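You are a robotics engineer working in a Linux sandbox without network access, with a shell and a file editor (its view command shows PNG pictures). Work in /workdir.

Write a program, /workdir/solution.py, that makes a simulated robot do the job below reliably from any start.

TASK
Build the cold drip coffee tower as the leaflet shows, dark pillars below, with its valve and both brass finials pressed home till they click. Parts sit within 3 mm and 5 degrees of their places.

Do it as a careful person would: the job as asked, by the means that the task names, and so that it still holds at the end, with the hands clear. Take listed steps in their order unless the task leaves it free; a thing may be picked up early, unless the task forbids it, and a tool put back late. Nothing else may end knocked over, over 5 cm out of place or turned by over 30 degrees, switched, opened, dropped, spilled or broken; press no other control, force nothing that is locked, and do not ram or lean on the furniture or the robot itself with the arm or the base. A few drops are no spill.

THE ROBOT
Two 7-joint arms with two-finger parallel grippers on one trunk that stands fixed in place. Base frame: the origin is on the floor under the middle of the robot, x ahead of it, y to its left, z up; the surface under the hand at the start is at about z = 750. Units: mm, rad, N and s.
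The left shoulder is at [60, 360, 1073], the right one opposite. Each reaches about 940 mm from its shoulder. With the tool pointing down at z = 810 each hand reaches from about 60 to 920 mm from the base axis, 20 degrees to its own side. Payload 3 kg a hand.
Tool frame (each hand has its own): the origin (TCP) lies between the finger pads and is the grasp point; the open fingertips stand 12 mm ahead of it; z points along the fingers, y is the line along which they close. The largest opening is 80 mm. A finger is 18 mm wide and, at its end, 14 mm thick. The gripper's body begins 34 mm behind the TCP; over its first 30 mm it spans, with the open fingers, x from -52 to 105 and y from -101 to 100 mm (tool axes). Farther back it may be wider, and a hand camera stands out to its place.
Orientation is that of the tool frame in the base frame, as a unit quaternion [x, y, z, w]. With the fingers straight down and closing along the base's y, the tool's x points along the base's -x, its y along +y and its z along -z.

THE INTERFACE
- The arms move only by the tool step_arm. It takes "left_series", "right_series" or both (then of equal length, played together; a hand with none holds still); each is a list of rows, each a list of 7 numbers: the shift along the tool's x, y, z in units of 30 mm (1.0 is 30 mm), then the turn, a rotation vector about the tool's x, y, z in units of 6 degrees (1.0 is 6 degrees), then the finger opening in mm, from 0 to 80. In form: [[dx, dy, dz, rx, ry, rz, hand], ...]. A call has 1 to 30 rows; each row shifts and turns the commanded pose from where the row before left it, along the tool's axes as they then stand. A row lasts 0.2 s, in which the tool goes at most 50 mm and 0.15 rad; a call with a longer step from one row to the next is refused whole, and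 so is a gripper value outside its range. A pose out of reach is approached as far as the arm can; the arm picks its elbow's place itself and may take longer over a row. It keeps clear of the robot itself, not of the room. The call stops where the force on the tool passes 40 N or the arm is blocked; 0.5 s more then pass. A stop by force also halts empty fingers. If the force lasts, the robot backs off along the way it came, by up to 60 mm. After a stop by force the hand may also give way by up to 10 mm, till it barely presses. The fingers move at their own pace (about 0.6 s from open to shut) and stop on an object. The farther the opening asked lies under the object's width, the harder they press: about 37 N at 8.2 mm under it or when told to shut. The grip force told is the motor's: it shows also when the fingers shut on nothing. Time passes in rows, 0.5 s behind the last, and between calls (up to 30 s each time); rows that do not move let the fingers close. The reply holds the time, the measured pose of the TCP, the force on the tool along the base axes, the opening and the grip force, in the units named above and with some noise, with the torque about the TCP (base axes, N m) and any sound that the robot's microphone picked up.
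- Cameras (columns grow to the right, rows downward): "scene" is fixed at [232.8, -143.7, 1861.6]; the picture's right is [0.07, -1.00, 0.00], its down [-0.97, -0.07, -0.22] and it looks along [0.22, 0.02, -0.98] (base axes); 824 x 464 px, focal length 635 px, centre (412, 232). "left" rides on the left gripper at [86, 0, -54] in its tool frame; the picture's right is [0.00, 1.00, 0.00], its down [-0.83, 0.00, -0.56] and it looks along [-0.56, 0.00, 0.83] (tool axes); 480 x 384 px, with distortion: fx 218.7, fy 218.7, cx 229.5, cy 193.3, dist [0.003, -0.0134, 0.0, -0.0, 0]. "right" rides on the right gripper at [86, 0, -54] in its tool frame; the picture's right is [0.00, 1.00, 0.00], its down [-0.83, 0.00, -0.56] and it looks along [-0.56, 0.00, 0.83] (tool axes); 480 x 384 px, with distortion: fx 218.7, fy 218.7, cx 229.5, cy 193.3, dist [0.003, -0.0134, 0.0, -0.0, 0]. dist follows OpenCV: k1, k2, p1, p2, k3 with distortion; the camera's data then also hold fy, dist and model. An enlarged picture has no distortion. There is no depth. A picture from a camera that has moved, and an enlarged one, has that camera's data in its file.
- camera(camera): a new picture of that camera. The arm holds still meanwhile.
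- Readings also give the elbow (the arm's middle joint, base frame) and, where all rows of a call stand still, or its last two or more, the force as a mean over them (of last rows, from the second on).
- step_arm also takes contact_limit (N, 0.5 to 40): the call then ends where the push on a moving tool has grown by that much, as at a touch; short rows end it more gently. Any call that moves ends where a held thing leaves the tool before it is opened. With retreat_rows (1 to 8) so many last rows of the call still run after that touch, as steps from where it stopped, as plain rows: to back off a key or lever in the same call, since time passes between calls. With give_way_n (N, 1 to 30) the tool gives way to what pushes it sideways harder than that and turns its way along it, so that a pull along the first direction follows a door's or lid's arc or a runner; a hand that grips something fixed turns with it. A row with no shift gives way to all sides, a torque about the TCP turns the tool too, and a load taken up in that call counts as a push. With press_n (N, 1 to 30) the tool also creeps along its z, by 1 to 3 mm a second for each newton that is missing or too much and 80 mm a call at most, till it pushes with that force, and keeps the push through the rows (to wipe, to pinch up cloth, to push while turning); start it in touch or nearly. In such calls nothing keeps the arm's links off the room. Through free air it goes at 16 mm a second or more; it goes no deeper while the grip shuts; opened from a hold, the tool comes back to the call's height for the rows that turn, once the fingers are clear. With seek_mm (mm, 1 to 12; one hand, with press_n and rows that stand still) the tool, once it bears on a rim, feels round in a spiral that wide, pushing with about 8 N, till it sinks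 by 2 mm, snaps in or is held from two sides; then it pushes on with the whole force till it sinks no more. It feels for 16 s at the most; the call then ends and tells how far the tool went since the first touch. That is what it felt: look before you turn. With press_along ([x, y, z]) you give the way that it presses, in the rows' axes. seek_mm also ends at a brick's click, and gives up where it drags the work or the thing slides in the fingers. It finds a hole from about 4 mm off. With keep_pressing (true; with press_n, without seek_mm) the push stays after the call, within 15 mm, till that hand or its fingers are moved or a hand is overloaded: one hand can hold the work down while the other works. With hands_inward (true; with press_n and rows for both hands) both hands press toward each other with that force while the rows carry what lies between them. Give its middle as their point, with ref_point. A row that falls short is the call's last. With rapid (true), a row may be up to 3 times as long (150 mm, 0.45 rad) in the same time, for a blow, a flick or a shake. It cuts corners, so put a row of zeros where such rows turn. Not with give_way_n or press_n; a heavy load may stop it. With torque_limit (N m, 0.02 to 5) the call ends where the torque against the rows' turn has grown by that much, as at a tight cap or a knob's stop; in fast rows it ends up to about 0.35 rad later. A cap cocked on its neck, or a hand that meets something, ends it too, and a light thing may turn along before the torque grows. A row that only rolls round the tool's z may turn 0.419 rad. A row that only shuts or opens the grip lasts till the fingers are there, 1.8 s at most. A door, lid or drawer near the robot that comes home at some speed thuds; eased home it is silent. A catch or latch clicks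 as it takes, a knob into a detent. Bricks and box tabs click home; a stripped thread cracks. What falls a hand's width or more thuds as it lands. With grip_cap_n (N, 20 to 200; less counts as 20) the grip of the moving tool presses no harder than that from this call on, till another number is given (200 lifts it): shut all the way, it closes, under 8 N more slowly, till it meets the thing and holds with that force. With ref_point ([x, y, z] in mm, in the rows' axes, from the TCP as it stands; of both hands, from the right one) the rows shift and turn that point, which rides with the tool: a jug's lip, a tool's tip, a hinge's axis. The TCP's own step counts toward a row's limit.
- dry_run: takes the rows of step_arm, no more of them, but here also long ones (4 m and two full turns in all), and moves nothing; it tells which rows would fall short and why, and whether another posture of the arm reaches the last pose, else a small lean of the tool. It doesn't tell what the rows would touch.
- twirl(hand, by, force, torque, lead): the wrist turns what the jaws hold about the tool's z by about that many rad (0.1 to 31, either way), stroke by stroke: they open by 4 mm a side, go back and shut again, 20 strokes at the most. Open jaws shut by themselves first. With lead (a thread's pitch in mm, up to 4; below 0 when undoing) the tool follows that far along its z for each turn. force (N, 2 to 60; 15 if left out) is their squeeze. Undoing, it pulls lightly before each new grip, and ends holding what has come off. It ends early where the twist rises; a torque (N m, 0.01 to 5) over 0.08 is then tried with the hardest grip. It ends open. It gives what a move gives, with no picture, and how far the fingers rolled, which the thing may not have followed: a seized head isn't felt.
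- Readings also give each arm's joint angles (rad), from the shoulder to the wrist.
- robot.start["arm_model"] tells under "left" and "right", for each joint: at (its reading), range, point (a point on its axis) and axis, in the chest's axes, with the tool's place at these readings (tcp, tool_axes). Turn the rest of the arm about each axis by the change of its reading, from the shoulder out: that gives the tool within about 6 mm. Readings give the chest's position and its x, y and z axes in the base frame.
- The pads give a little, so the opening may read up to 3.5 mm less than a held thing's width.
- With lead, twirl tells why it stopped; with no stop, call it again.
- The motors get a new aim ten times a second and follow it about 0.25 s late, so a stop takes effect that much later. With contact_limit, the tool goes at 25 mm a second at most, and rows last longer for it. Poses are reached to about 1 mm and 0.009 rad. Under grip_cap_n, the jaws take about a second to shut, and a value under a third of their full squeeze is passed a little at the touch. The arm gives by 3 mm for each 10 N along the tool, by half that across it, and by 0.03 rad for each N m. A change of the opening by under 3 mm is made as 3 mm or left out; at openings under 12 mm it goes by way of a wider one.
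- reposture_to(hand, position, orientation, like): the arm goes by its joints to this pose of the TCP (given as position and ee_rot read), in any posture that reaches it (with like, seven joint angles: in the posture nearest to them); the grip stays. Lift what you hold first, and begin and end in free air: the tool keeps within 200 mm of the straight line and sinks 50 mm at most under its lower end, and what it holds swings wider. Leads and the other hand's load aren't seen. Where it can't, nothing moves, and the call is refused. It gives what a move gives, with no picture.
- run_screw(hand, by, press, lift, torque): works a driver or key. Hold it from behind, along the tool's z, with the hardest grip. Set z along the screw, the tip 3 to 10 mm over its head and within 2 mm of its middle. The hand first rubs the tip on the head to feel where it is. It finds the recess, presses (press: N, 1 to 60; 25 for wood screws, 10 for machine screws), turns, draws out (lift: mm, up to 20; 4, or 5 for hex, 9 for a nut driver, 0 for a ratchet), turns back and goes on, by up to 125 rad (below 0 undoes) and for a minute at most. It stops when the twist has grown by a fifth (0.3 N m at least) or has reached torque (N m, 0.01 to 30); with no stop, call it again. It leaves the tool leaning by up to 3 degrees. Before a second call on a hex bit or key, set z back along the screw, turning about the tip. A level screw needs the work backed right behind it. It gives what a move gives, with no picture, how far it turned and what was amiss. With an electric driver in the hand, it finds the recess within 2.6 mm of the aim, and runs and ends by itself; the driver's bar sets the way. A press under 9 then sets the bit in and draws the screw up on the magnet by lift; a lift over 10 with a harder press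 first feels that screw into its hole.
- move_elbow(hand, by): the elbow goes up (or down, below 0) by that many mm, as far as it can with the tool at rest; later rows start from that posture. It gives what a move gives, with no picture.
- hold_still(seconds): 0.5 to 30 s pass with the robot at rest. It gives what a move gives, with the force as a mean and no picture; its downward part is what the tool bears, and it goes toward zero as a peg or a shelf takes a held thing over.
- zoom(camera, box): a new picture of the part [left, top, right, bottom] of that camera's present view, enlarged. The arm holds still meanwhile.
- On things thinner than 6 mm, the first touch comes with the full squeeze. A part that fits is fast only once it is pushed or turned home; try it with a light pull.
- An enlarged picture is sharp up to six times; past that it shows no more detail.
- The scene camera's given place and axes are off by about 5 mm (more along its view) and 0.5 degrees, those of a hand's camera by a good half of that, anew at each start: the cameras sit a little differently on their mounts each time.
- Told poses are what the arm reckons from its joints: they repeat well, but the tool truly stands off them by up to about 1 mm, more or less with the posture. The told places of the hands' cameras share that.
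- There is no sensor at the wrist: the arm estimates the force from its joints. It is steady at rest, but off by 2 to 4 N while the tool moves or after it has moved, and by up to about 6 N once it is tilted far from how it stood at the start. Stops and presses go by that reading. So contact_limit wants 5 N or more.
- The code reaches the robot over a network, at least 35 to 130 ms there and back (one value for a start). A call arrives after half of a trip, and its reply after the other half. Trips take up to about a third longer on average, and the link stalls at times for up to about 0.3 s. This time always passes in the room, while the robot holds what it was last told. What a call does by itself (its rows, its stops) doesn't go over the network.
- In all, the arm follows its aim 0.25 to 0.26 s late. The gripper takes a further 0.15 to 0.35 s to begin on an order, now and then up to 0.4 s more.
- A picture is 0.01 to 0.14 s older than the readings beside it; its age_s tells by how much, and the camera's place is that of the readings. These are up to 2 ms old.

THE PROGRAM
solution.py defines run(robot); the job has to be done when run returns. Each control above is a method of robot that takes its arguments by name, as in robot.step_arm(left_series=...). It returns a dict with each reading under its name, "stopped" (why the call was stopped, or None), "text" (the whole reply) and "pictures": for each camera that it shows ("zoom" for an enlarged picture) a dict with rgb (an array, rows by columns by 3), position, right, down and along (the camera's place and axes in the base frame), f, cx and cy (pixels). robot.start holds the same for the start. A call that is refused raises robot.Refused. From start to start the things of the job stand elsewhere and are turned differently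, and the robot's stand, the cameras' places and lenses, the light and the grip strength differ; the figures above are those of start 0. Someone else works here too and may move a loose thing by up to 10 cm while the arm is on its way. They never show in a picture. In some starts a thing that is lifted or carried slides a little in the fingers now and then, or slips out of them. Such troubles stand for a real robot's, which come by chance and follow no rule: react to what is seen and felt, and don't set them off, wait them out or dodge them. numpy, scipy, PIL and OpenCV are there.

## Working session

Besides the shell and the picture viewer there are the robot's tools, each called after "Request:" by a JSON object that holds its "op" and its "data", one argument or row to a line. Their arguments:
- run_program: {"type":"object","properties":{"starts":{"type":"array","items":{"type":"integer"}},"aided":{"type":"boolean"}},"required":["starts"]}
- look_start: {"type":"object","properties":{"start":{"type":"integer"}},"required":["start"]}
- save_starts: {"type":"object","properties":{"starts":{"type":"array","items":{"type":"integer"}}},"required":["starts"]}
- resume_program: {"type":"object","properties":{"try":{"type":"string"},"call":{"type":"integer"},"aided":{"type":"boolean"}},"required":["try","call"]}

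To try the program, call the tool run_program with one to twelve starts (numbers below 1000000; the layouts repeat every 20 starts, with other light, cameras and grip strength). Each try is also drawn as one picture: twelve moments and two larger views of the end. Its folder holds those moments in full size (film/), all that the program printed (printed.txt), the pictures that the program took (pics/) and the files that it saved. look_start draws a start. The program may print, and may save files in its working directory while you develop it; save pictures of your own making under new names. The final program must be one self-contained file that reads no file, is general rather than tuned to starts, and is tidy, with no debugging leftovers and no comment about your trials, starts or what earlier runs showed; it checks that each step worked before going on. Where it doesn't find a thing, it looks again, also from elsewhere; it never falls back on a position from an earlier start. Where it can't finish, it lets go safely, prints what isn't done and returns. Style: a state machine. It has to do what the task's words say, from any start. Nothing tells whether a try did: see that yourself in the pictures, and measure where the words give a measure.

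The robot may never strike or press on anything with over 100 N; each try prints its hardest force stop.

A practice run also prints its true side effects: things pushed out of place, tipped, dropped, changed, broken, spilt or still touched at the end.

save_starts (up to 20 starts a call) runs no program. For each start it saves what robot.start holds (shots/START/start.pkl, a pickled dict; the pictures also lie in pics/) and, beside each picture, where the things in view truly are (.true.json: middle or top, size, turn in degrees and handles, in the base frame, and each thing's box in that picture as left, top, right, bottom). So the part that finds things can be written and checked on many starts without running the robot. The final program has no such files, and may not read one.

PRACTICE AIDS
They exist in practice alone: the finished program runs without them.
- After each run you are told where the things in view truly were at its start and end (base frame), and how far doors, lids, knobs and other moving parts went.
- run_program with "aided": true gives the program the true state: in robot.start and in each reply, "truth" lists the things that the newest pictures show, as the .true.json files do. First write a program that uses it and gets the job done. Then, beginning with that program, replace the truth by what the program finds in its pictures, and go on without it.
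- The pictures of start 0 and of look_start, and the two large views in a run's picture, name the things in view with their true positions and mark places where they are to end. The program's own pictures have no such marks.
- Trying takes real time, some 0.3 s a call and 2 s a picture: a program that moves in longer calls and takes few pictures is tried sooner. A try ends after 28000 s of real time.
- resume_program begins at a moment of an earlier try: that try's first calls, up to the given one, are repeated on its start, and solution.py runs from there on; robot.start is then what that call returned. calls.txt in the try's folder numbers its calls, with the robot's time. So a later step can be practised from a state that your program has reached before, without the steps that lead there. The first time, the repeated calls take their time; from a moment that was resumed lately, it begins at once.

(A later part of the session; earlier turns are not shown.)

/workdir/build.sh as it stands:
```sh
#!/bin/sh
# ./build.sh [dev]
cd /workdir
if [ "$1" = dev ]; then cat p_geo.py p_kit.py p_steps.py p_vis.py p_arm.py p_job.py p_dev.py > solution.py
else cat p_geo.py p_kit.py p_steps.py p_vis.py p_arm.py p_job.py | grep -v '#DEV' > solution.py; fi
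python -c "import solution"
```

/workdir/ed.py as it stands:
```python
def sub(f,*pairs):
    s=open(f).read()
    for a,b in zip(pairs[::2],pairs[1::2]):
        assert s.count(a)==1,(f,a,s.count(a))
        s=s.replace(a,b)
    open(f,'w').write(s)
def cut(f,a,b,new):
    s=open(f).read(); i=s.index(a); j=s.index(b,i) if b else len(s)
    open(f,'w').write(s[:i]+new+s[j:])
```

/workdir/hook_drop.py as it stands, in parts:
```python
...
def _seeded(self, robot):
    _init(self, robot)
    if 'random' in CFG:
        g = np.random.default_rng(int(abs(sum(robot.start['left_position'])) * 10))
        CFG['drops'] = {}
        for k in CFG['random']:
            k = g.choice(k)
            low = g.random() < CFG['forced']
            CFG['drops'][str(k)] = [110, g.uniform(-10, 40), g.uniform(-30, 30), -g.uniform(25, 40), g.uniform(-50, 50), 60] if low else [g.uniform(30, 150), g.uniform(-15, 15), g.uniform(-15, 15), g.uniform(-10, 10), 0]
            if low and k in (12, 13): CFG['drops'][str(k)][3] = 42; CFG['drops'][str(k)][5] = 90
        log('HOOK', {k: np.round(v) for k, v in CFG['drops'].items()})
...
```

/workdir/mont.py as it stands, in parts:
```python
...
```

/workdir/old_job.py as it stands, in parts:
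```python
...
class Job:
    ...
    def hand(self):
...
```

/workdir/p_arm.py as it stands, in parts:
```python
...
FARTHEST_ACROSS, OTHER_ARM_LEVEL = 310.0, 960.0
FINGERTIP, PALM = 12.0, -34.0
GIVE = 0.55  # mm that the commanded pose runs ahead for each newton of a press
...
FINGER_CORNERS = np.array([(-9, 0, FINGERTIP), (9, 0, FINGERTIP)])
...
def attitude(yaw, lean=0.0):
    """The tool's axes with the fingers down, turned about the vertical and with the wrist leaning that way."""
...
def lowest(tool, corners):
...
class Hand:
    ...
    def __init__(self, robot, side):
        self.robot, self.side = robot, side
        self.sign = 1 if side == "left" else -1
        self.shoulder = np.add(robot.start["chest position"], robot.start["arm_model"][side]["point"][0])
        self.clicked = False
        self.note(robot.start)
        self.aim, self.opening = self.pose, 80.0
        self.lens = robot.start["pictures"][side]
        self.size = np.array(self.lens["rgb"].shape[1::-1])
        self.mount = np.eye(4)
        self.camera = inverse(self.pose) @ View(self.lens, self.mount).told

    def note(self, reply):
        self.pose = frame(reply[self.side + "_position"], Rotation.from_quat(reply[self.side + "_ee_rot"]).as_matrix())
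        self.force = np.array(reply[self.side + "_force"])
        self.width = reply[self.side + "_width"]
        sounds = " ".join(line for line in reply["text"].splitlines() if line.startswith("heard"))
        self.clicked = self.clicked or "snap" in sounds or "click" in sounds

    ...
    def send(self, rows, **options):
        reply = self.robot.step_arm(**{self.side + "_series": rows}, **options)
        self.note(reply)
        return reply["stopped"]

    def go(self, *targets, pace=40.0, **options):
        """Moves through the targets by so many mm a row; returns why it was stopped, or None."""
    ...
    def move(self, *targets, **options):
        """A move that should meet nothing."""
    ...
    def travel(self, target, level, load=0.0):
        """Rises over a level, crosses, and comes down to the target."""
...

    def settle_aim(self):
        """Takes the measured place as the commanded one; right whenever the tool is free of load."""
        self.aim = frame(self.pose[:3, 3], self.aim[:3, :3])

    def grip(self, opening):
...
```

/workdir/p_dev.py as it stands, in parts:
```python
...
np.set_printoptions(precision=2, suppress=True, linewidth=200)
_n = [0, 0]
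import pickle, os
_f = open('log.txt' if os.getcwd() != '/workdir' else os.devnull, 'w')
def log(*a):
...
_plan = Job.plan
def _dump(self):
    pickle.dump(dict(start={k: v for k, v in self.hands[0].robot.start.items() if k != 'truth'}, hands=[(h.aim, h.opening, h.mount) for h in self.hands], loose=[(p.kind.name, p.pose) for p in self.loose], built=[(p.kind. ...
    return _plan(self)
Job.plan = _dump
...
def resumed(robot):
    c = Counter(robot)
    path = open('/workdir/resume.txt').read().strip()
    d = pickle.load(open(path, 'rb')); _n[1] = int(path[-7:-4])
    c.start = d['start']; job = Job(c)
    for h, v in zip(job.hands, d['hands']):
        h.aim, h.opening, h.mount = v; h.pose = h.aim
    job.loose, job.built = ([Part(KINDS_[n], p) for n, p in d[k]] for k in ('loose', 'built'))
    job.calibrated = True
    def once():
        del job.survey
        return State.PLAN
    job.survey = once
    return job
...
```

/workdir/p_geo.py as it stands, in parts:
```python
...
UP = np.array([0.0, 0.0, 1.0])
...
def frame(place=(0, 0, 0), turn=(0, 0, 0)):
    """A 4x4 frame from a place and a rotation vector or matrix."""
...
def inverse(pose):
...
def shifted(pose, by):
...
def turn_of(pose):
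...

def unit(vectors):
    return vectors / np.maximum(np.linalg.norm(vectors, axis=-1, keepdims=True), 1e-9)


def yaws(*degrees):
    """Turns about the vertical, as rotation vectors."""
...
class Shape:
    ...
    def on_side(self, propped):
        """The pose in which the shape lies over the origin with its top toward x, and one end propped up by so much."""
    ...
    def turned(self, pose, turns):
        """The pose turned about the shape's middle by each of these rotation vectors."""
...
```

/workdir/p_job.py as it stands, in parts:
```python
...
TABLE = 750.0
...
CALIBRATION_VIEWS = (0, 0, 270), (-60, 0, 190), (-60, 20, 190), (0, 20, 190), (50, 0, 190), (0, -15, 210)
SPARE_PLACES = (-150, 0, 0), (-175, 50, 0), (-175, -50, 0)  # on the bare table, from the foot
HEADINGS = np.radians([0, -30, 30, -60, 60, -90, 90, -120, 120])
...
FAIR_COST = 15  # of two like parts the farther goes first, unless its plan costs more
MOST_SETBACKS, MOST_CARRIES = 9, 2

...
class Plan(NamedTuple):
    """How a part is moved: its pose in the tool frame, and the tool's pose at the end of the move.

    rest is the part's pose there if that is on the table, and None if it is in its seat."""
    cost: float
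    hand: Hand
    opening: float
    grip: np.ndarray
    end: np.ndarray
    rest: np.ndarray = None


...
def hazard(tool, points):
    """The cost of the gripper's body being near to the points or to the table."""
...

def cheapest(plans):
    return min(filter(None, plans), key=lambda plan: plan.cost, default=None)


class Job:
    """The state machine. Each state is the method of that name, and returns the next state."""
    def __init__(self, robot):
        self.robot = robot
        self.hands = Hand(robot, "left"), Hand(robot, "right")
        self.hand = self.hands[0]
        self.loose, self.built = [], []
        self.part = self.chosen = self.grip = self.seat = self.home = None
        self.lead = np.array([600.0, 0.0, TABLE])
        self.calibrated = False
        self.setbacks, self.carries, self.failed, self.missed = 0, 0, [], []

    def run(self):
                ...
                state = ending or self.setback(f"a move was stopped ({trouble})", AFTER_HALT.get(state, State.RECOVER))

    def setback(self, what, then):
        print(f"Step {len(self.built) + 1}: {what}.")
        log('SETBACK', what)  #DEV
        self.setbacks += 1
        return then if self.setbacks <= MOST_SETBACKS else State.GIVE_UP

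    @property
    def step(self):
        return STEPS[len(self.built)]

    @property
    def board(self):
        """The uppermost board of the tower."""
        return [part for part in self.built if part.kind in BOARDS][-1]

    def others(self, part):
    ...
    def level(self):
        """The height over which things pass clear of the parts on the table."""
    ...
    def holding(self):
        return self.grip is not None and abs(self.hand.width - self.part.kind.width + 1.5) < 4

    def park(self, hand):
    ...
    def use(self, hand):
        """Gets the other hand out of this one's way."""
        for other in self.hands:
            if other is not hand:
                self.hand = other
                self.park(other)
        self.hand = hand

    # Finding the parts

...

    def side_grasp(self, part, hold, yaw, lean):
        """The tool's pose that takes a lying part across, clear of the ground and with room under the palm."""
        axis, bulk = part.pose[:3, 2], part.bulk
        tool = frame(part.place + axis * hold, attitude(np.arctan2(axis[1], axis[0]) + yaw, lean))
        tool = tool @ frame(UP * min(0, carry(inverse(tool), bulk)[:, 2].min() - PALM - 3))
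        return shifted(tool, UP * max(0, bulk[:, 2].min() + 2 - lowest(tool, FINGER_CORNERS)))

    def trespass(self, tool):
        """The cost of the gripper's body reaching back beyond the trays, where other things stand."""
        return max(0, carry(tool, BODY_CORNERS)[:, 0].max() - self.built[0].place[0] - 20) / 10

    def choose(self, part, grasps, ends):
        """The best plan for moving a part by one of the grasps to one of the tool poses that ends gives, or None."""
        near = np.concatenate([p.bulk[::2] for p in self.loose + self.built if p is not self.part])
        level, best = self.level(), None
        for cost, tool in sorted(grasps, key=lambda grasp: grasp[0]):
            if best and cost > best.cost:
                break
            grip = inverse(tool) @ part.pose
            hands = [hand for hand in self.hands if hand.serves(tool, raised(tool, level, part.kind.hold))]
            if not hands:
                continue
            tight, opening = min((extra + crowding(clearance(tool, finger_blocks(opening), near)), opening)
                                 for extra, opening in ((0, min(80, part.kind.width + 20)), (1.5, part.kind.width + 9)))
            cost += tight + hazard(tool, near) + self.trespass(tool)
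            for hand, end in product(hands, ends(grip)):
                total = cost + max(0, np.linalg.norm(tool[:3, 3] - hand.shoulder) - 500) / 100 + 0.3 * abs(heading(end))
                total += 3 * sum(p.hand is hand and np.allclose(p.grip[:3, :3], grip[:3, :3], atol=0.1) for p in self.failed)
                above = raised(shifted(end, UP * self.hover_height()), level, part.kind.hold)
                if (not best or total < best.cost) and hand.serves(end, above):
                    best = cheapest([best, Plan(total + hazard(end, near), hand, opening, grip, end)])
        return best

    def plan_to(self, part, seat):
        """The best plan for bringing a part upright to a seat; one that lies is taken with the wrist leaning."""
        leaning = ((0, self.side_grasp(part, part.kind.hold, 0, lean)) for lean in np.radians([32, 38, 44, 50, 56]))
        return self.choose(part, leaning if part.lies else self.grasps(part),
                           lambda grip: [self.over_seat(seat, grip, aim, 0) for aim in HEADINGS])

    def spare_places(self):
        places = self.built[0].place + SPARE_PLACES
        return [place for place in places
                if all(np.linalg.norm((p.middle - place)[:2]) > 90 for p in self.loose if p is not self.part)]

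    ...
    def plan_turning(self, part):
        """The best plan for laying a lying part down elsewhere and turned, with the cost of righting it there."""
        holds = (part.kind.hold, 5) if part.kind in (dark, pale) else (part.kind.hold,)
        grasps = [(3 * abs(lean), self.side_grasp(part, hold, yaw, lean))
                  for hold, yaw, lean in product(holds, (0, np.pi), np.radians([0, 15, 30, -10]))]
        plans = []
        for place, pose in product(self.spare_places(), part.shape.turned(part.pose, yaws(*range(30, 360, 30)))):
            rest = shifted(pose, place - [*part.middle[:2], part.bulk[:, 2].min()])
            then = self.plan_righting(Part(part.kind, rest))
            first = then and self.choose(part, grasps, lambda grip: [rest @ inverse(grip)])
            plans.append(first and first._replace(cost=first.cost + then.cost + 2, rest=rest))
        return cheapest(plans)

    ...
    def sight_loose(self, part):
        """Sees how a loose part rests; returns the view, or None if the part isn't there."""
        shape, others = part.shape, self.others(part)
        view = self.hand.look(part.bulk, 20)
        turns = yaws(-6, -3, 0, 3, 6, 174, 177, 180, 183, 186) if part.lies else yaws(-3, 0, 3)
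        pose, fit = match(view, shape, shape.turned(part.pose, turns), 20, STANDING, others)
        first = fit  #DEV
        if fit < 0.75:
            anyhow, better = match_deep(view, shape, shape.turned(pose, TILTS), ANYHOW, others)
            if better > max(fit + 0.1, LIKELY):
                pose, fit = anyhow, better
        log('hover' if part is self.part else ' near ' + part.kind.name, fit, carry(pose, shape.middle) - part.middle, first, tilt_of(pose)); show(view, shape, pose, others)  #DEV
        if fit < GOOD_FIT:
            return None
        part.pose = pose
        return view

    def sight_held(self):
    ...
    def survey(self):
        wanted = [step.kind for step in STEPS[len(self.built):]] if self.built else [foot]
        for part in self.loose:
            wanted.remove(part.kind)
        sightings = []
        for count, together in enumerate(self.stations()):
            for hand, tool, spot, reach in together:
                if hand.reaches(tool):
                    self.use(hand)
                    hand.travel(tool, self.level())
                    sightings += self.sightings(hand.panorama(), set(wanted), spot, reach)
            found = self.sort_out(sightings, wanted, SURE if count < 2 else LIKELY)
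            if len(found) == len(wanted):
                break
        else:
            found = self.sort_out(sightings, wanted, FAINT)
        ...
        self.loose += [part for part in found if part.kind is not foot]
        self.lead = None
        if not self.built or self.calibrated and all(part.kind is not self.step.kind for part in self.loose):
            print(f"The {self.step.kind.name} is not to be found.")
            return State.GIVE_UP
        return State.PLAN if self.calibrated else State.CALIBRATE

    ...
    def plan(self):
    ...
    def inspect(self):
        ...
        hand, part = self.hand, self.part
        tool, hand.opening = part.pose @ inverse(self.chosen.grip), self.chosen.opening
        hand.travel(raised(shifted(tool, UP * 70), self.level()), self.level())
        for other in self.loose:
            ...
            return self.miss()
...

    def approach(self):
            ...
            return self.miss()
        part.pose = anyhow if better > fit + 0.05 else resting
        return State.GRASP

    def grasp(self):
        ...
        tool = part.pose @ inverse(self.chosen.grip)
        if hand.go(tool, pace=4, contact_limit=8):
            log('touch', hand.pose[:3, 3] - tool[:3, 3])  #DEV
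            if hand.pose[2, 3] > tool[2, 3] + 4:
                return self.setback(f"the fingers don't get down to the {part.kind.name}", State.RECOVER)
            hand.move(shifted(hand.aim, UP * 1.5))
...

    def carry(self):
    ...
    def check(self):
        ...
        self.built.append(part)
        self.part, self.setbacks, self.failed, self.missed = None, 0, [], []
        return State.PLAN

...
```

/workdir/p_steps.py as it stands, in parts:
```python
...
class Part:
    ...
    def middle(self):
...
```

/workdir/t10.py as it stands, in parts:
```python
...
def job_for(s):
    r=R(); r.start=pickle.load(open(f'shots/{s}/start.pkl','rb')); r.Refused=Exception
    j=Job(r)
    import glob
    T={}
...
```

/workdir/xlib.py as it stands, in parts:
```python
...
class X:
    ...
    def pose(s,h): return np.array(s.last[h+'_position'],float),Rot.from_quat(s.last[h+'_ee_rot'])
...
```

View /workdir/v/m2.png

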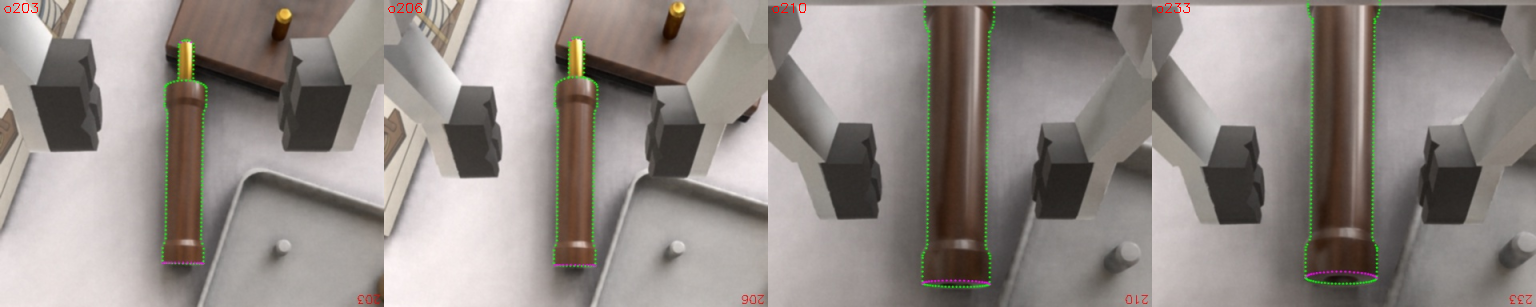

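```bash
cd /workdir; python - <<'E'
from ed import *
sub('p_arm.py','''        self.note(robot.start)
''','''        self.note(robot.start)
        self.plain_joints = self.joints
''',
'''        self.width = reply[self.side + "_width"]
''','''        self.width, self.joints = reply[self.side + "_width"], reply[self.side + "_joint angles"]
''',
'''    def settle_aim(self):''','''    def unwind(self, level):
        """Brings an arm whose shoulder has wound up back to its plain posture, high over the table."""
        if max(abs(self.joints[0]), abs(self.joints[2])) > MOST_WINDING:
            log('UNWIND', self.joints)  #DEV
            place = [620.0, self.sign * 340.0, 1200.0]
            self.travel(frame(place, attitude(0)), level)
            self.note(self.robot.reposture_to(hand=self.side, position=place, orientation=[0.0, 1.0, 0.0, 0.0],
                                              like=self.plain_joints))
            self.aim = self.pose
            log('UNWOUND', self.joints, self.pose[:3, 3])  #DEV

    def settle_aim(self):''',
'''FINGERTIP, PALM = 12.0, -34.0''','''MOST_WINDING = 1.7
FINGERTIP, PALM = 12.0, -34.0''')
sub('p_job.py',
'''SPARE_PLACES = (-150, 0, 0), (-175, 50, 0), (-175, -50, 0)  # on the bare table, from the foot''',
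'''SPARE_PLACES = (-150, 0, 0), (-180, 30, 0), (-180, -30, 0)  # on the bare table between the trays''',
'''MOST_SETBACKS, MOST_CARRIES = 9, 2''','''MOST_SETBACKS, MOST_CARRIES = 14, 2''',
'''    opening: float
    grip: np.ndarray
''','''    opening: float
    tool: np.ndarray
    grip: np.ndarray
''',
'''    """How a part is moved: its pose in the tool frame, and the tool's pose at the end of the move.

    rest is the part's pose there if that is on the table, and None if it is in its seat."""''',
'''    """How a part is moved: the tool's pose that takes it, its pose in the tool frame, and the tool's last pose.

    rest is the part's last pose if that is on the table, and None if it is in its seat."""''',
'''        self.part = self.chosen = self.grip = self.seat = self.home = None
''','''        self.part = self.chosen = self.grip = self.seat = self.home = self.gap = None
''',
'''        self.setbacks, self.carries, self.failed, self.missed = 0, 0, [], []
''','''        self.setbacks, self.carries = 0, 0
        self.failed, self.missed, self.bumps = [], [], []
''',
'''abs(self.hand.width - self.part.kind.width + 1.5) < 4''','''abs(self.hand.width - self.part.kind.width + 2) < 5''',
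'''                self.park(other)
        self.hand = hand
''','''                self.park(other)
        self.hand = hand
        hand.unwind(self.level())
''',
'''                total += 3 * sum(p.hand is hand and np.allclose(p.grip[:3, :3], grip[:3, :3], atol=0.1) for p in self.failed)
''','''                total += sum(2 + 2 * (plan.hand is hand) for plan in self.failed if alike(plan.tool, tool))
''',
'''Plan(total + hazard(end, near), hand, opening, grip, end)''','''Plan(total + hazard(end, near), hand, opening, tool, grip, end)''',
'''def unit(vectors):''' if 0 else '''def cheapest(plans):''','''def alike(one, other):
    way = inverse(one) @ other
    return np.linalg.norm(way[:3, 3]) < 12 and np.linalg.norm(turn_of(way)) < 0.14


def cheapest(plans):''',
'''        leaning = ((0, self.side_grasp(part, part.kind.hold, 0, lean)) for lean in np.radians([32, 38, 44, 50, 56]))
''','''        leaning = self.side_grasps(part, [part.kind.hold], [0], [32, 38, 44, 50, 56])
''',
'''        places = self.built[0].place + SPARE_PLACES
''','''        places = np.add((self.built[0].place[0], self.gap, TABLE), SPARE_PLACES)
''',
'''        holds = (part.kind.hold, 5) if part.kind in (dark, pale) else (part.kind.hold,)
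        grasps = [(3 * abs(lean), self.side_grasp(part, hold, yaw, lean))
                  for hold, yaw, lean in product(holds, (0, np.pi), np.radians([0, 15, 30, -10]))]
''','''        holds = np.linspace(5, part.kind.hold, 4) if part.kind in (dark, pale) else [part.kind.hold]
        grasps = list(self.side_grasps(part, holds, [0, 180], [0, 15, 30]))
''',
'''        self.lead = None
        if not self.built or''','''        self.lead = None
        if self.gap is None and self.loose:
            sides = np.sort([part.place[1] for part in self.loose])
            self.gap = sides[np.diff(sides).argmax():][:2].mean()
        if not self.built or''',
'''        tool, hand.opening = part.pose @ inverse(self.chosen.grip), self.chosen.opening
''','''        tool, hand.opening = self.chosen.tool, self.chosen.opening
''',
'''        if hand.go(tool, pace=4, contact_limit=8):
            log('touch', hand.pose[:3, 3] - tool[:3, 3])  #DEV
            if hand.pose[2, 3] > tool[2, 3] + 4:
''','''        if hand.go(tool, pace=2.5 if part.lies else 4, contact_limit=8):
            log('touch', hand.pose[:3, 3] - tool[:3, 3])  #DEV
            short = hand.pose[2, 3] - tool[2, 3]
            if short > 3:
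                if short < 14:
                    self.bumps.append(np.array([*tool[:2, 3], lowest(hand.pose, FINGER_CORNERS)]))
''',
'''        self.part, self.setbacks, self.failed, self.missed = None, 0, [], []
''','''        self.part, self.setbacks = None, 0
        self.failed, self.missed, self.bumps = [], [], []
''')
cut('p_job.py','    def side_grasp(self','    def trespass','''    def side_grasps(self, part, holds, turns, leans):
        """The ways to take a lying part across, with room under the palm and over what the fingers have met."""
        axis, bulk = part.pose[:3, 2], part.bulk
        for hold, turn, lean in product(holds, np.radians(turns), np.radians(leans)):
            point = part.place + axis * hold
            tool = frame(point, attitude(np.arctan2(axis[1], axis[0]) + turn, lean))
            tool = tool @ frame(UP * min(0, carry(inverse(tool), bulk)[:, 2].min() - PALM - 3))
            bumps = [bump[2] - 1 for bump in self.bumps if np.linalg.norm((bump - tool[:3, 3])[:2]) < 15]
            tool = shifted(tool, UP * max(0, max([bulk[:, 2].min(), *bumps]) + 2 - lowest(tool, FINGER_CORNERS)))
            bite = point[2] - lowest(tool, FINGER_CORNERS)
            if bite > 1.5 + 4 * lean:
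                yield lean + max(0, 7 - bite), tool

''')
sub('p_dev.py','''            return r
''','''            for sd in ('left', 'right'):
                if sd + '_joint angles' in r: _j[sd] = np.maximum(_j[sd], np.abs(r[sd + '_joint angles'])[[0, 2]])
            return r
''','''_n = [0, 0]
''','''_n = [0, 0]
_j = {'left': np.zeros(2), 'right': np.zeros(2)}
''','''    return _plan(self)''','''    log('joints', _j['left'], _j['right']); _j.update(left=np.zeros(2), right=np.zeros(2))
    return _plan(self)''','''    job.calibrated = True
''','''    job.calibrated = True; job.gap = d.get('gap', job.built[0].place[1])
''','''pickle.dump(dict(start''','''pickle.dump(dict(gap=self.gap, start''')
sub('t13.py',"j=Job(r)\n","j=Job(r); j.gap=d.get('gap',0)\n")
E
grep -n "if short" -B4 -A8 p_job.py; rm hook.py; ./build.sh dev; python t10.py | head -4; for a in 43/st200 43/st811 38/st343 42/st158; do echo $a; python t13.py runs/030_start$a.pkl; done
```

```text
503-        tool = part.pose @ inverse(self.chosen.grip)
504-        if hand.go(tool, pace=2.5 if part.lies else 4, contact_limit=8):
505-            log('touch', hand.pose[:3, 3] - tool[:3, 3])  #DEV
506-            short = hand.pose[2, 3] - tool[2, 3]
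507:            if short > 3:
508:                if short < 14:
509-                    self.bumps.append(np.array([*tool[:2, 3], lowest(hand.pose, FINGER_CORNERS)]))
510-                return self.setback(f"the fingers don't get down to the {part.kind.name}", State.RECOVER)
511-            hand.move(shifted(hand.aim, UP * 1.5))
512-        view = hand.look(part.bulk, 6)
513-        pose, fit = settle([view], part.shape, part.pose, STANDING, self.others(part))
514-        log('low', fit, pose[:3, 3] - part.place, 'err', (inverse(hand.pose) @ pose @ inverse(self.chosen.grip))[:3, 3]); show(view, part.shape, pose)  #DEV
515-        if fit < GOOD_FIT - 0.1:
516-            return self.lose(part, f"the {part.kind.name} is not between the fingers")
 0 n=16 
 1 n=16 catc:l x289, filt:r l15, fini:l l15, fini:l l20, cove:r l10, 
 2 n=16 deck:l e-88, deck:l e-88, 
 3 n=16 catc:r l10, filt:r l15, fini:l l20, fini:l l25 c10, valv:r x189, cove:r l15, 
43/st200
[460.2 188.8 753. ] False 2.5 left [460.3 188.9 843. ] 0 0 None 0.0
[503.  150.6 764.6] True 14.0 right [513.7 119.2 768. ] 109 0 86 7.4
43/st811
[316.2 353.3 763.8] True 0.6 left [334.5 363.6 770.9] 29 32 None 0.0
38/st343
[507.  354.  764.8] True 6.6 left [485. 339. 768.] 34 0 90 12.2
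42/st158
[674.1 269.2 764.6] True 16.0 left [673.8 302.5 768. ] -90 0 86 4.8
```

```bash
cd /workdir; python - <<'E'
from ed import *
sub('p_steps.py','''    @property
    def place(self):''','''    def seen_at(self, pose):
        """Takes a new pose. How a lying part is rolled cannot be seen, so its y axis is kept level."""
        self.pose = pose
        if self.lies:
            axis = pose[:3, 2]
            across = unit(np.cross(UP, axis))
            self.pose = frame(self.place, np.column_stack([np.cross(across, axis), across, axis]))

    @property
    def place(self):''')
sub('p_job.py','''            if short > 3:
                if short < 14:
                    self.bumps.append(np.array([*tool[:2, 3], lowest(hand.pose, FINGER_CORNERS)]))
''','''            if short < 14:
                self.bumps.append(np.array([*tool[:2, 3], lowest(hand.pose, FINGER_CORNERS)]))
            if short > (2 if part.lies else 4):
''',
'''        part.pose = pose
        return view
''','''        part.seen_at(pose)
        return view
''',
'''        part.pose = anyhow if better > fit + 0.05 else resting
''','''        part.seen_at(anyhow if better > fit + 0.05 else resting)
''',
'''        plans = []
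        for place, pose in product(self.spare_places(), part.shape.turned(part.pose, yaws(*range(30, 360, 30)))):
            rest = shifted(pose, place - [*part.middle[:2], part.bulk[:, 2].min()])
''','''        lying, plans = part.shape.on_side(0), []
        for place, turn in product(self.spare_places(), yaws(*range(0, 360, 30))):
            rest = frame(place, turn) @ lying
''')
sub('hook_drop.py',"g.uniform(-50, 50), 60] if low","g.uniform(-50, 50), 95] if low")
E
./build.sh dev; for a in 43/st200 42/st158; do echo $a; python t13.py runs/030_start$a.pkl; done; cp hook_drop.py hook.py
```

```text
43/st200
[460.2 188.8 753. ] False 2.5 left [460.3 188.9 843. ] 0 0 None 0.0
[503.  150.6 764.6] True 13.9 right [513.7 119.2 768. ] 109 0 90 8.3
42/st158
[674.1 269.2 764.6] True 16.0 left [673.8 302.5 768. ] -90 0 90 5.5
```

Request:
{"op": "run_program", "data": {
  "starts": [43,42,38,52],
  "aided": true
}}

```text
start 43: the program ran to its end; ended at 1162 s after 623 calls; force stops 0; side effects: none; picture: runs/031_start43/film.png
truly, at the start (base frame, mm): drip tower foot middle [500.0, -45.0, 766.0], turned -90.0 degrees; tower deck middle [456.0, 304.0, 766.0], turned -89.0 degrees; tower deck middle [372.0, 303.0, 766.0], turned -89.0 degrees; long dark pillar middle [461.0, 188.0, 812.0], turned -89.0 degrees; long dark pillar middle [462.0, 124.0, 812.0], turned -89.0 degrees; short pale pillar middle [395.0, 188.0, 802.0], turned -89.0 degrees; short pale pillar middle [396.0, 124.0, 802.0], turned -89.0 degrees; white drip spreader middle [322.0, 127.0, 762.0], turned -89.0 degrees; glass carafe middle [440.0, -236.0, 786.0], turned -92.0 degrees; glass brew cylinder middle [436.0, -336.0, 782.0], turned -92.0 degrees; glass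 water tank middle [433.0, -440.0, 785.0], turned -92.0 degrees; brass finial middle [305.0, 353.0, 767.0], turned -89.0 degrees; brass finial middle [306.0, 291.0, 767.0], turned -89.0 degrees; brass drip valve middle [321.0, 191.0, 797.0], turned -89.0 degrees; green ice cream ball middle [631.0, -288.0, 779.0], turned -50.0 degrees; blue ice cream ball middle [613.0, -320.0, 779.0], turned -10.0 degrees
truly, at the end (base frame, mm): drip tower foot middle [500.0, -45.0, 766.0], turned -90.0 degrees; tower deck middle [500.0, -45.0, 863.0], turned -90.0 degrees; tower deck middle [500.0, -45.0, 945.0], turned -90.0 degrees; long dark pillar middle [500.0, 17.0, 824.0], turned -90.0 degrees; long dark pillar middle [500.0, -107.0, 824.0], turned -25.0 degrees; short pale pillar middle [500.0, -107.0, 916.0], turned -118.0 degrees; short pale pillar middle [500.0, 17.0, 916.0], turned -117.0 degrees; white drip spreader middle [500.0, -45.0, 920.0], turned -90.0 degrees; glass carafe middle [500.0, -45.0, 798.0], turned -95.0 degrees; black drip catcher middle [500.0, -45.0, 831.0], turned -123.0 degrees; glass brew cylinder middle [500.0, -45.0, 882.0], turned -95.0 degrees; steel coffee filter middle [500.0, -44.0, 894.0], turned -89.0 degrees; glass water tank middle [433.0, -440.0, 785.0], turned -92.0 degrees; wooden tank cover middle [329.0, -436.0, 765.0], turned -92.0 degrees; brass finial middle [367.0, 365.0, 764.0], turned -97.0 degrees; brass finial middle [500.0, 17.0, 964.0], turned -42.0 degrees
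Step 4: test drop.
Step 4: the fingers don't get down to the dark pillar.
Step 9: the drip spreader is not where it was.
Step 11: test drop.
Step 11: a move was stopped (stopped in row 4 (right hand): the held thing left the tool; the commanded pose is now the measured one).
Step 11: the pale pillar slipped out of the fingers.
Step 11: a move was stopped (stopped in row 4 (right hand): the held thing left the tool; the commanded pose is now the measured one).
Step 11: the pale pillar slipped out of the fingers.
Step 14: test drop.
Step 14: the fingers don't get down to the finial.
The finial is out of reach.
Not done: finial, water tank, valve, tank cover.

start 42: the program ran to its end; ended at 715 s after 313 calls; force stops 0; side effects: none; picture: runs/031_start42/film.png
truly, at the start (base frame, mm): drip tower foot middle [649.0, -49.0, 766.0], turned 2.0 degrees; tower deck middle [599.0, 406.0, 766.0], turned -89.0 degrees; tower deck middle [515.0, 404.0, 766.0], turned -89.0 degrees; long dark pillar middle [606.0, 290.0, 812.0], turned -89.0 degrees; long dark pillar middle [607.0, 226.0, 812.0], turned -89.0 degrees; short pale pillar middle [540.0, 288.0, 802.0], turned -89.0 degrees; short pale pillar middle [541.0, 224.0, 802.0], turned -89.0 degrees; white drip spreader middle [467.0, 227.0, 762.0], turned -89.0 degrees; glass carafe middle [590.0, -199.0, 786.0], turned -88.0 degrees; black drip catcher middle [486.0, -202.0, 762.0], turned -88.0 degrees; glass brew cylinder middle [593.0, -299.0, 782.0], turned -88.0 degrees; steel coffee filter middle [489.0, -302.0, 778.0], turned -88.0 degrees; glass water tank middle [595.0, -403.0, 785.0], turned -88.0 degrees; wooden tank cover middle [491.0, -406.0, 765.0], turned -88.0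 degrees; brass finial middle [448.0, 452.0, 767.0], turned -89.0 degrees; brass finial middle [449.0, 390.0, 767.0], turned -89.0 degrees
truly, at the end (base frame, mm): drip tower foot middle [649.0, -49.0, 766.0], turned 2.0 degrees; tower deck middle [599.0, 406.0, 766.0], turned -89.0 degrees; tower deck middle [515.0, 404.0, 766.0], turned -89.0 degrees; long dark pillar middle [499.0, 13.0, 808.0], turned -21.0 degrees; long dark pillar middle [711.0, -47.0, 824.0], turned -62.0 degrees; short pale pillar middle [540.0, 288.0, 802.0], turned -89.0 degrees; short pale pillar middle [542.0, 224.0, 802.0], turned -89.0 degrees; white drip spreader middle [468.0, 226.0, 762.0], turned -89.0 degrees; glass carafe middle [649.0, -49.0, 798.0], turned -86.0 degrees; black drip catcher middle [650.0, -49.0, 831.0], turned -58.0 degrees; glass brew cylinder middle [593.0, -299.0, 782.0], turned -88.0 degrees; steel coffee filter middle [489.0, -302.0, 778.0], turned -88.0 degrees; glass water tank middle [595.0, -403.0, 785.0], turned -88.0 degrees; wooden tank cover middle [491.0, -406.0, 765.0], turned -88.0 degrees; brass finial middle [448.0, 452.0, 767.0], turned -89.0 degrees; brass finial middle [450.0, 390.0, 767.0], turned -89.0 degrees
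Step 2: the carafe is not where it was.
Step 5: test drop.
Step 5: the dark pillar is not where it was.
Step 5: a move was stopped (stopped in row 6 (left hand): the force on the tool changed by as much as was asked; the commanded pose now lies on the row's line, as far along as the tool got).
Step 5: a move was stopped (stopped in row 8 (left hand): the force on the tool changed by as much as was asked; the commanded pose now lies on the row's line, as far along as the tool got).
Step 5: a move was stopped (stopped in row 6 (left hand): the force on the tool changed by as much as was asked; the commanded pose now lies on the row's line, as far along as the tool got).
Step 5: the fingers don't get down to the dark pillar.
Step 5: the fingers don't get down to the dark pillar.
Step 5: a move was stopped (stopped in row 8 (left hand): the force on the tool changed by as much as was asked; the commanded pose now lies on the row's line, as far along as the tool got).
Step 5: a move was stopped (stopped in row 8 (left hand): the force on the tool changed by as much as was asked; the commanded pose now lies on the row's line, as far along as the tool got).
Step 5: a move was stopped (stopped in row 8 (left hand): the force on the tool changed by as much as was asked; the commanded pose now lies on the row's line, as far along as the tool got).
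Step 5: a move was stopped (stopped in row 8 (left hand): the force on the tool changed by as much as was asked; the commanded pose now lies on the row's line, as far along as the tool got).
Step 5: a move was stopped (stopped in row 3 (left hand): the held thing left the tool; the commanded pose is now the measured one).
Step 5: the dark pillar slipped out of the fingers.
Not done: dark pillar, deck, brew cylinder, coffee filter, drip spreader, pale pillar, pale pillar, deck, finial, finial, water tank, valve, tank cover.

start 38: the program ran to its end; ended at 1400 s after 718 calls; force stops 0; side effects: none; picture: runs/031_start38/film.png
truly, at the start (base frame, mm): drip tower foot middle [601.0, 100.0, 766.0], turned -96.0 degrees; tower deck middle [550.0, 480.0, 766.0], turned -92.0 degrees; tower deck middle [466.0, 483.0, 766.0], turned -92.0 degrees; long dark pillar middle [550.0, 364.0, 812.0], turned -92.0 degrees; long dark pillar middle [548.0, 300.0, 812.0], turned -92.0 degrees; short pale pillar middle [484.0, 366.0, 802.0], turned -92.0 degrees; short pale pillar middle [482.0, 302.0, 802.0], turned -92.0 degrees; white drip spreader middle [408.0, 309.0, 762.0], turned -92.0 degrees; glass carafe middle [529.0, -81.0, 786.0], turned -90.0 degrees; black drip catcher middle [425.0, -80.0, 762.0], turned -90.0 degrees; glass brew cylinder middle [528.0, -181.0, 782.0], turned -90.0 degrees; steel coffee filter middle [424.0, -180.0, 778.0], turned -90.0 degrees; glass water tank middle [527.0, -285.0, 785.0], turned -90.0 degrees; wooden tank cover middle [423.0, -284.0, 765.0], turned -90.0 degrees; brass finial middle [402.0, 535.0, 767.0], turned -92.0 degrees; brass finial middle [400.0, 473.0, 767.0], turned -92.0 degrees
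truly, at the end (base frame, mm): drip tower foot middle [601.0, 100.0, 766.0], turned -96.0 degrees; tower deck middle [601.0, 100.0, 863.0], turned -96.0 degrees; tower deck middle [601.0, 100.0, 945.0], turned -96.0 degrees; long dark pillar middle [594.0, 38.0, 824.0], turned -91.0 degrees; long dark pillar middle [607.0, 161.0, 824.0], turned -126.0 degrees; short pale pillar middle [607.0, 161.0, 916.0], turned -88.0 degrees; short pale pillar middle [593.0, 38.0, 916.0], turned -162.0 degrees; white drip spreader middle [601.0, 99.0, 920.0], turned -92.0 degrees; glass carafe middle [600.0, 100.0, 798.0], turned -90.0 degrees; black drip catcher middle [600.0, 100.0, 831.0], turned -49.0 degrees; glass brew cylinder middle [601.0, 100.0, 882.0], turned -87.0 degrees; steel coffee filter middle [601.0, 100.0, 894.0], turned -89.0 degrees; glass water tank middle [602.0, 100.0, 967.0], turned -87.0 degrees; wooden tank cover middle [602.0, 100.0, 1002.0], turned -93.0 degrees; brass finial middle [593.0, 38.0, 963.0], turned -82.0 degrees; brass finial middle [607.0, 161.0, 963.0], turned 23.0 degrees
Step 5: test drop.
Step 9: the drip spreader is not where it was.
Step 10: test drop.
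Step 11: the fingers don't get down to the pale pillar.
Step 11: the fingers don't get down to the pale pillar.
Step 11: the fingers don't get down to the pale pillar.
Step 11: a move was stopped (stopped in row 3 (left hand): the held thing left the tool; the commanded pose is now the measured one).
Step 11: the pale pillar slipped out of the fingers.
Step 13: test drop.
Step 16: test drop.
The tower is built.

start 52: the program ran to its end; ended at 2065 s after 846 calls; force stops 0; side effects: none; picture: runs/031_start52/film.png
truly, at the start (base frame, mm): drip tower foot middle [711.0, -49.0, 766.0], turned -104.0 degrees; tower deck middle [644.0, 325.0, 766.0], turned -87.0 degrees; tower deck middle [560.0, 320.0, 766.0], turned -87.0 degrees; long dark pillar middle [654.0, 209.0, 812.0], turned -87.0 degrees; long dark pillar middle [658.0, 145.0, 812.0], turned -87.0 degrees; short pale pillar middle [588.0, 205.0, 802.0], turned -87.0 degrees; short pale pillar middle [592.0, 142.0, 802.0], turned -87.0 degrees; white drip spreader middle [518.0, 141.0, 762.0], turned -87.0 degrees; glass carafe middle [635.0, -235.0, 786.0], turned -91.0 degrees; black drip catcher middle [531.0, -233.0, 762.0], turned -91.0 degrees; glass brew cylinder middle [634.0, -335.0, 782.0], turned -91.0 degrees; steel coffee filter middle [530.0, -333.0, 778.0], turned -91.0 degrees; glass water tank middle [632.0, -439.0, 785.0], turned -91.0 degrees; wooden tank cover middle [528.0, -437.0, 765.0], turned -91.0 degrees; brass finial middle [491.0, 366.0, 767.0], turned -87.0 degrees; brass finial middle [495.0, 304.0, 767.0], turned -87.0 degrees
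truly, at the end (base frame, mm): drip tower foot middle [711.0, -49.0, 766.0], turned -104.0 degrees; tower deck middle [711.0, -49.0, 863.0], turned -104.0 degrees; tower deck middle [712.0, -49.0, 945.0], turned -104.0 degrees; long dark pillar middle [726.0, 11.0, 824.0], turned -90.0 degrees; long dark pillar middle [697.0, -110.0, 824.0], turned 18.0 degrees; short pale pillar middle [697.0, -110.0, 916.0], turned -159.0 degrees; short pale pillar middle [726.0, 11.0, 916.0], turned -56.0 degrees; white drip spreader middle [710.0, -50.0, 920.0], turned -135.0 degrees; glass carafe middle [711.0, -49.0, 798.0], turned -91.0 degrees; black drip catcher middle [711.0, -49.0, 831.0], turned -121.0 degrees; glass brew cylinder middle [711.0, -50.0, 882.0], turned -88.0 degrees; steel coffee filter middle [711.0, -50.0, 894.0], turned -91.0 degrees; glass water tank middle [632.0, -439.0, 785.0], turned -91.0 degrees; wooden tank cover middle [528.0, -437.0, 765.0], turned -91.0 degrees; brass finial middle [506.0, 390.0, 769.0], turned -51.0 degrees; brass finial middle [726.0, 11.0, 964.0], turned -70.0 degrees
Step 4: test drop.
Step 5: the fingers don't get down to the dark pillar.
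Step 5: the fingers don't get down to the dark pillar.
Step 5: a move was stopped (stopped in row 6 (left hand): the force on the tool changed by as much as was asked; the commanded pose now lies on the row's line, as far along as the tool got).
Step 5: a move was stopped (stopped in row 4 (right hand): the held thing left the tool; the commanded pose is now the measured one).
Step 5: the dark pillar slipped out of the fingers.
Step 11: test drop.
Step 11: the fingers don't get down to the pale pillar.
Step 11: a move was stopped (stopped in row 6 (left hand): the force on the tool changed by as much as was asked; the commanded pose now lies on the row's line, as far along as the tool got).
Step 11: the fingers don't get down to the pale pillar.
Step 14: test drop.
Step 14: the finial is not where it was.
Step 14: the finial is not where it was.
Step 14: the finial is not where it was.
Step 14: the finial is not where it was.
Step 14: the finial is not where it was.
Step 14: the finial is not where it was.
Step 14: the fingers don't get down to the finial.
The finial is out of reach.
Not done: finial, water tank, valve, tank cover.
```

```bash
cd /workdir; f(){ awk -v a=$2 -v b=$3 '{n=substr($1,2)+0} n>=a&&n<=b' runs/031_start$1/log.txt | grep -E "$4" | cut -c1-130 | sed 's/  */ /g'; }; for s in 43 42 38 52; do echo $s; grep -B5 "TEXT.*left the tool" runs/031_start$s/log.txt | grep -E "width|low|TEXT|touch" | sed 's/TEXT.*measured one//; s/  */ /g' | cut -c1-100;  grep -E "==|TEXT.*left the tool" runs/031_start$s/log.txt | grep -B1 "left the tool" | grep == | sed 's/  */ /g'; grep UNW runs/031_start$s/log.txt; grep joints runs/031_start$s/log.txt | tr -d '[]' | awk '{m=$3; for(i=4;i<=6;i++) if($i>m) m=$i; printf "%s ", m}'; echo; done; f 52 690 850 "found|hover|==|both|touch"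 | head -24
```

```text
43
[441] low 0.97 [-0.13 0.15 0.16] err [-0.15 0.42 0.28]
[442] width 19.40 22 [ 0.4 -2. 3.5]
[444] [[307.9, -63.2, 908.7]]
[465] low 0.97 [-0.27 0.07 0.17] err [ 0.3 -0.04 0.96]
[466] width 19.40 22 [ 0.1 -2. 2.7]
[467] [[282.6, -26.5, 791.1]]
[434] == pale pillar right 119.15 52.06 -0.00 cost 3.97 [342.23 -55.02 819.99]
[458] == pale pillar right 121.84 46.10 0.00 cost 3.27 [342.35 -55.02 819.99]
[204] UNWIND [-0.529, -1.042, 2.122, 2.768, 1.232, -0.164, 0.588]
[206] UNWOUND [-1.009, -0.014, 1.038, 1.745, 0.009, 1.405, 0.03] [ 619.8 -340.  1199.9]
[283] UNWIND [-1.321, -0.452, 1.909, 2.201, 0.564, 0.866, 0.234]
[285] UNWOUND [-0.96, -0.012, 0.988, 1.745, 0.014, 1.403, 0.024] [ 620.4 -340.2 1200. ]
[469] UNWIND [-0.784, -0.73, 2.077, 2.421, 0.07, 0.876, -0.942]
[472] UNWOUND [-0.977, -0.009, 1.007, 1.74, 0.01, 1.41, 0.028] [ 620.1 -339.6 1200.2]
[499] UNWIND [-0.38, -1.312, 1.993, 2.69, 1.702, 0.358, 0.18]
[501] UNWOUND [-0.452, -0.009, 0.485, 1.745, 0.007, 1.401, 0.028] [ 620.7 -340.1 1200.3]
0.81 0.52 0.65 0.61 0.6 0.53 0.92 0.64 2.31 2.15 0.84 2.05 2.05 0.87 0.87 0.87 1.21 1.39 2.22 2.23 2.24 1.45 0.56 0.56 0.56 0.56 0.56 
42
[307] low 0.98 [-0.19 0.05 0.37] err [-0.36 0.16 -0.42]
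[308] width 19.70 22 [ 1. -0.6 -2. ]
[310] [[499.0, 11.9, 954.5]]
[300] == dark pillar left 0.00 0.00 -0.00
[296] UNWIND [1.913, 0.904, -0.867, 2.393, 1.066, -0.394, 0.298]
[298] UNWOUND [0.845, -0.012, -0.805, 1.747, -0.007, 1.405, 0.04] [ 619.3  339.9 1200.2]
0.58 0.3 0.27 0.37 0.37 0.59 0.3 0.22 0.21 0.21 0.23 0.21 0.21 0.23 0.21 0.25 0.21 0.37 1.91 
38
[419] low 0.99 [-0.1 0.2 0.25] err [ 1.01 0.46 -0.16]
[420] width 19.50 22 [-0.4 0.1 -1.6]
[424] TEXT heard: thud [[444.6, 108.2, 1026.4]]
[424] [[444.6, 108.2, 1026.4]]
[412] == pale pillar left -150.73 52.01 -0.00 cost 3.93 [445.03 109.05 820. ]
[370] UNWIND [2.199, -0.386, -2.309, 2.585, -0.796, 0.398, 1.093]
[372] UNWOUND [0.304, -0.009, -0.265, 1.747, -0.007, 1.401, 0.04] [ 620.   340.  1199.7]
[554] UNWIND [-1.806, -0.3, 2.086, 1.995, 0.312, 1.012, 0.133]
[556] UNWOUND [-2.105, 0.01, 2.147, 1.742, -0.012, 1.407, 0.047] [ 620.4  340.2 1200.1]
[558] UNWIND [-2.599, 0.742, 2.149, 2.63, -0.686, 1.086, 0.051]
[560] UNWOUND [-2.215, 0.017, 2.257, 1.749, -0.01, 1.401, 0.045] [ 619.5  340.  1200.1]
[612] UNWIND [-2.382, 0.925, 2.379, 2.396, -0.593, 1.522, 0.269]
[614] UNWOUND [-1.192, -0.009, 1.22, 1.742, 0.012, 1.408, 0.023] [ 620.7  341.5 1199.1]
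[657] UNWIND [-1.068, -0.766, 1.909, 2.578, 1.286, 0.745, 0.286]
[659] UNWOUND [-0.735, -0.016, 0.766, 1.751, 0.01, 1.4, 0.028] [ 619.5  339.3 1200. ]
0.81 0.47 0.68 0.73 0.37 0.37 0.39 0.37 0.69 0.67 0.38 0.38 0.84 2.1 2.46 1.65 0.38 0.43 1.26 0.63 0.66 0.51 2.15 2.6 2.38 2.38 2.08 2.17 0.69 
52
[207] low 0.93 [-0.02 0.07 -0.16] err [-0.06 0.5 0.28]
[208] width 19.10 22 [1.1 1.2 1.4]
[209] [[495.6, -76.3, 790.8]]
[200] == dark pillar right -179.22 58.04 0.00 cost 1.60 [554.76 -45.16 840. ]
[240] UNWIND [1.951, 1.227, -1.131, 2.087, 2.431, 0.033, -0.99]
[242] UNWOUND [0.237, -0.009, -0.202, 1.749, 0.002, 1.4, 0.04] [ 620.3 -339.5 1199.3]
[491] UNWIND [-1.344, -1.028, 1.962, 2.421, -0.309, -0.377, 1.471]
[493] UNWOUND [-0.337, -0.012, 0.37, 1.749, 0.002, 1.403, 0.035] [ 619.3 -339.6 1200.6]
0.55 0.27 0.36 0.35 0.36 0.45 0.39 0.27 0.38 0.64 0.47 1.95 1.75 0.67 0.47 0.46 0.52 0.42 0.72 0.32 0.32 0.32 0.5 2.04 0.58 0.54 0.42 0.42 0.5 0.5 0.42 0.5 0.76 0.77 0.48 
[709] found finial 0.68 [505.52 392.59 754. ]
[711] hover 0.74 [ 1.38 0.41 -2.51] 0.58 10.34
[711] == finial left -0.38 10.00 -0.00
[714] hover 0.60 [ 5.25 0.41 -0.52] 0.60 10.34
[716] both 0.51 [-0.11 0. 0.2 ] 0.53 [-0.52 -0.93 3.81] 21.80
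[759] found finial 0.63 [501.11 379.93 769.38]
[761] hover 0.44 [-4.86 -2.55 0.08] 0.44 107.10
[836] found finial 0.74 [502.46 398.97 769.38]
[838] hover 0.56 [ 0.88 -0.11 -0.21] 0.56 107.10
[838] == finial left 94.77 75.10 -0.00 cost 0.95 [ 689.29 -109.32 969.19]
[841] hover 0.73 [-0.54 2.66 -7.03] 0.58 106.71
[843] both 0.66 [-0.06 0.18 -0.02] 0.59 [ 0.06 -0.87 3.46] 100.87
[844] touch [ 0.71 0.14 12.65]
```

```bash
cd /workdir; python mont.py v/m2.png 5 0.7 1 runs/031_start52/o711.jpg runs/031_start52/o714.jpg runs/031_start52/o838.jpg runs/031_start52/o841.jpg $(ls runs/031_start43/o*.jpg | tail -1); tail -5 runs/031_start43/log.txt | cut -c1-150
```

```text
[619] touch [ 0.78 -0.29  8.7 ]
[619] SETBACK the fingers don't get down to the finial
[620] joints [0.14 0.17] [0.56 0.2 ]
[622] hover 0.83 [-0.29  0.13 -0.79] 0.83 79.64
[622] joints [0.12 0.13] [0.56 0.2 ]
```

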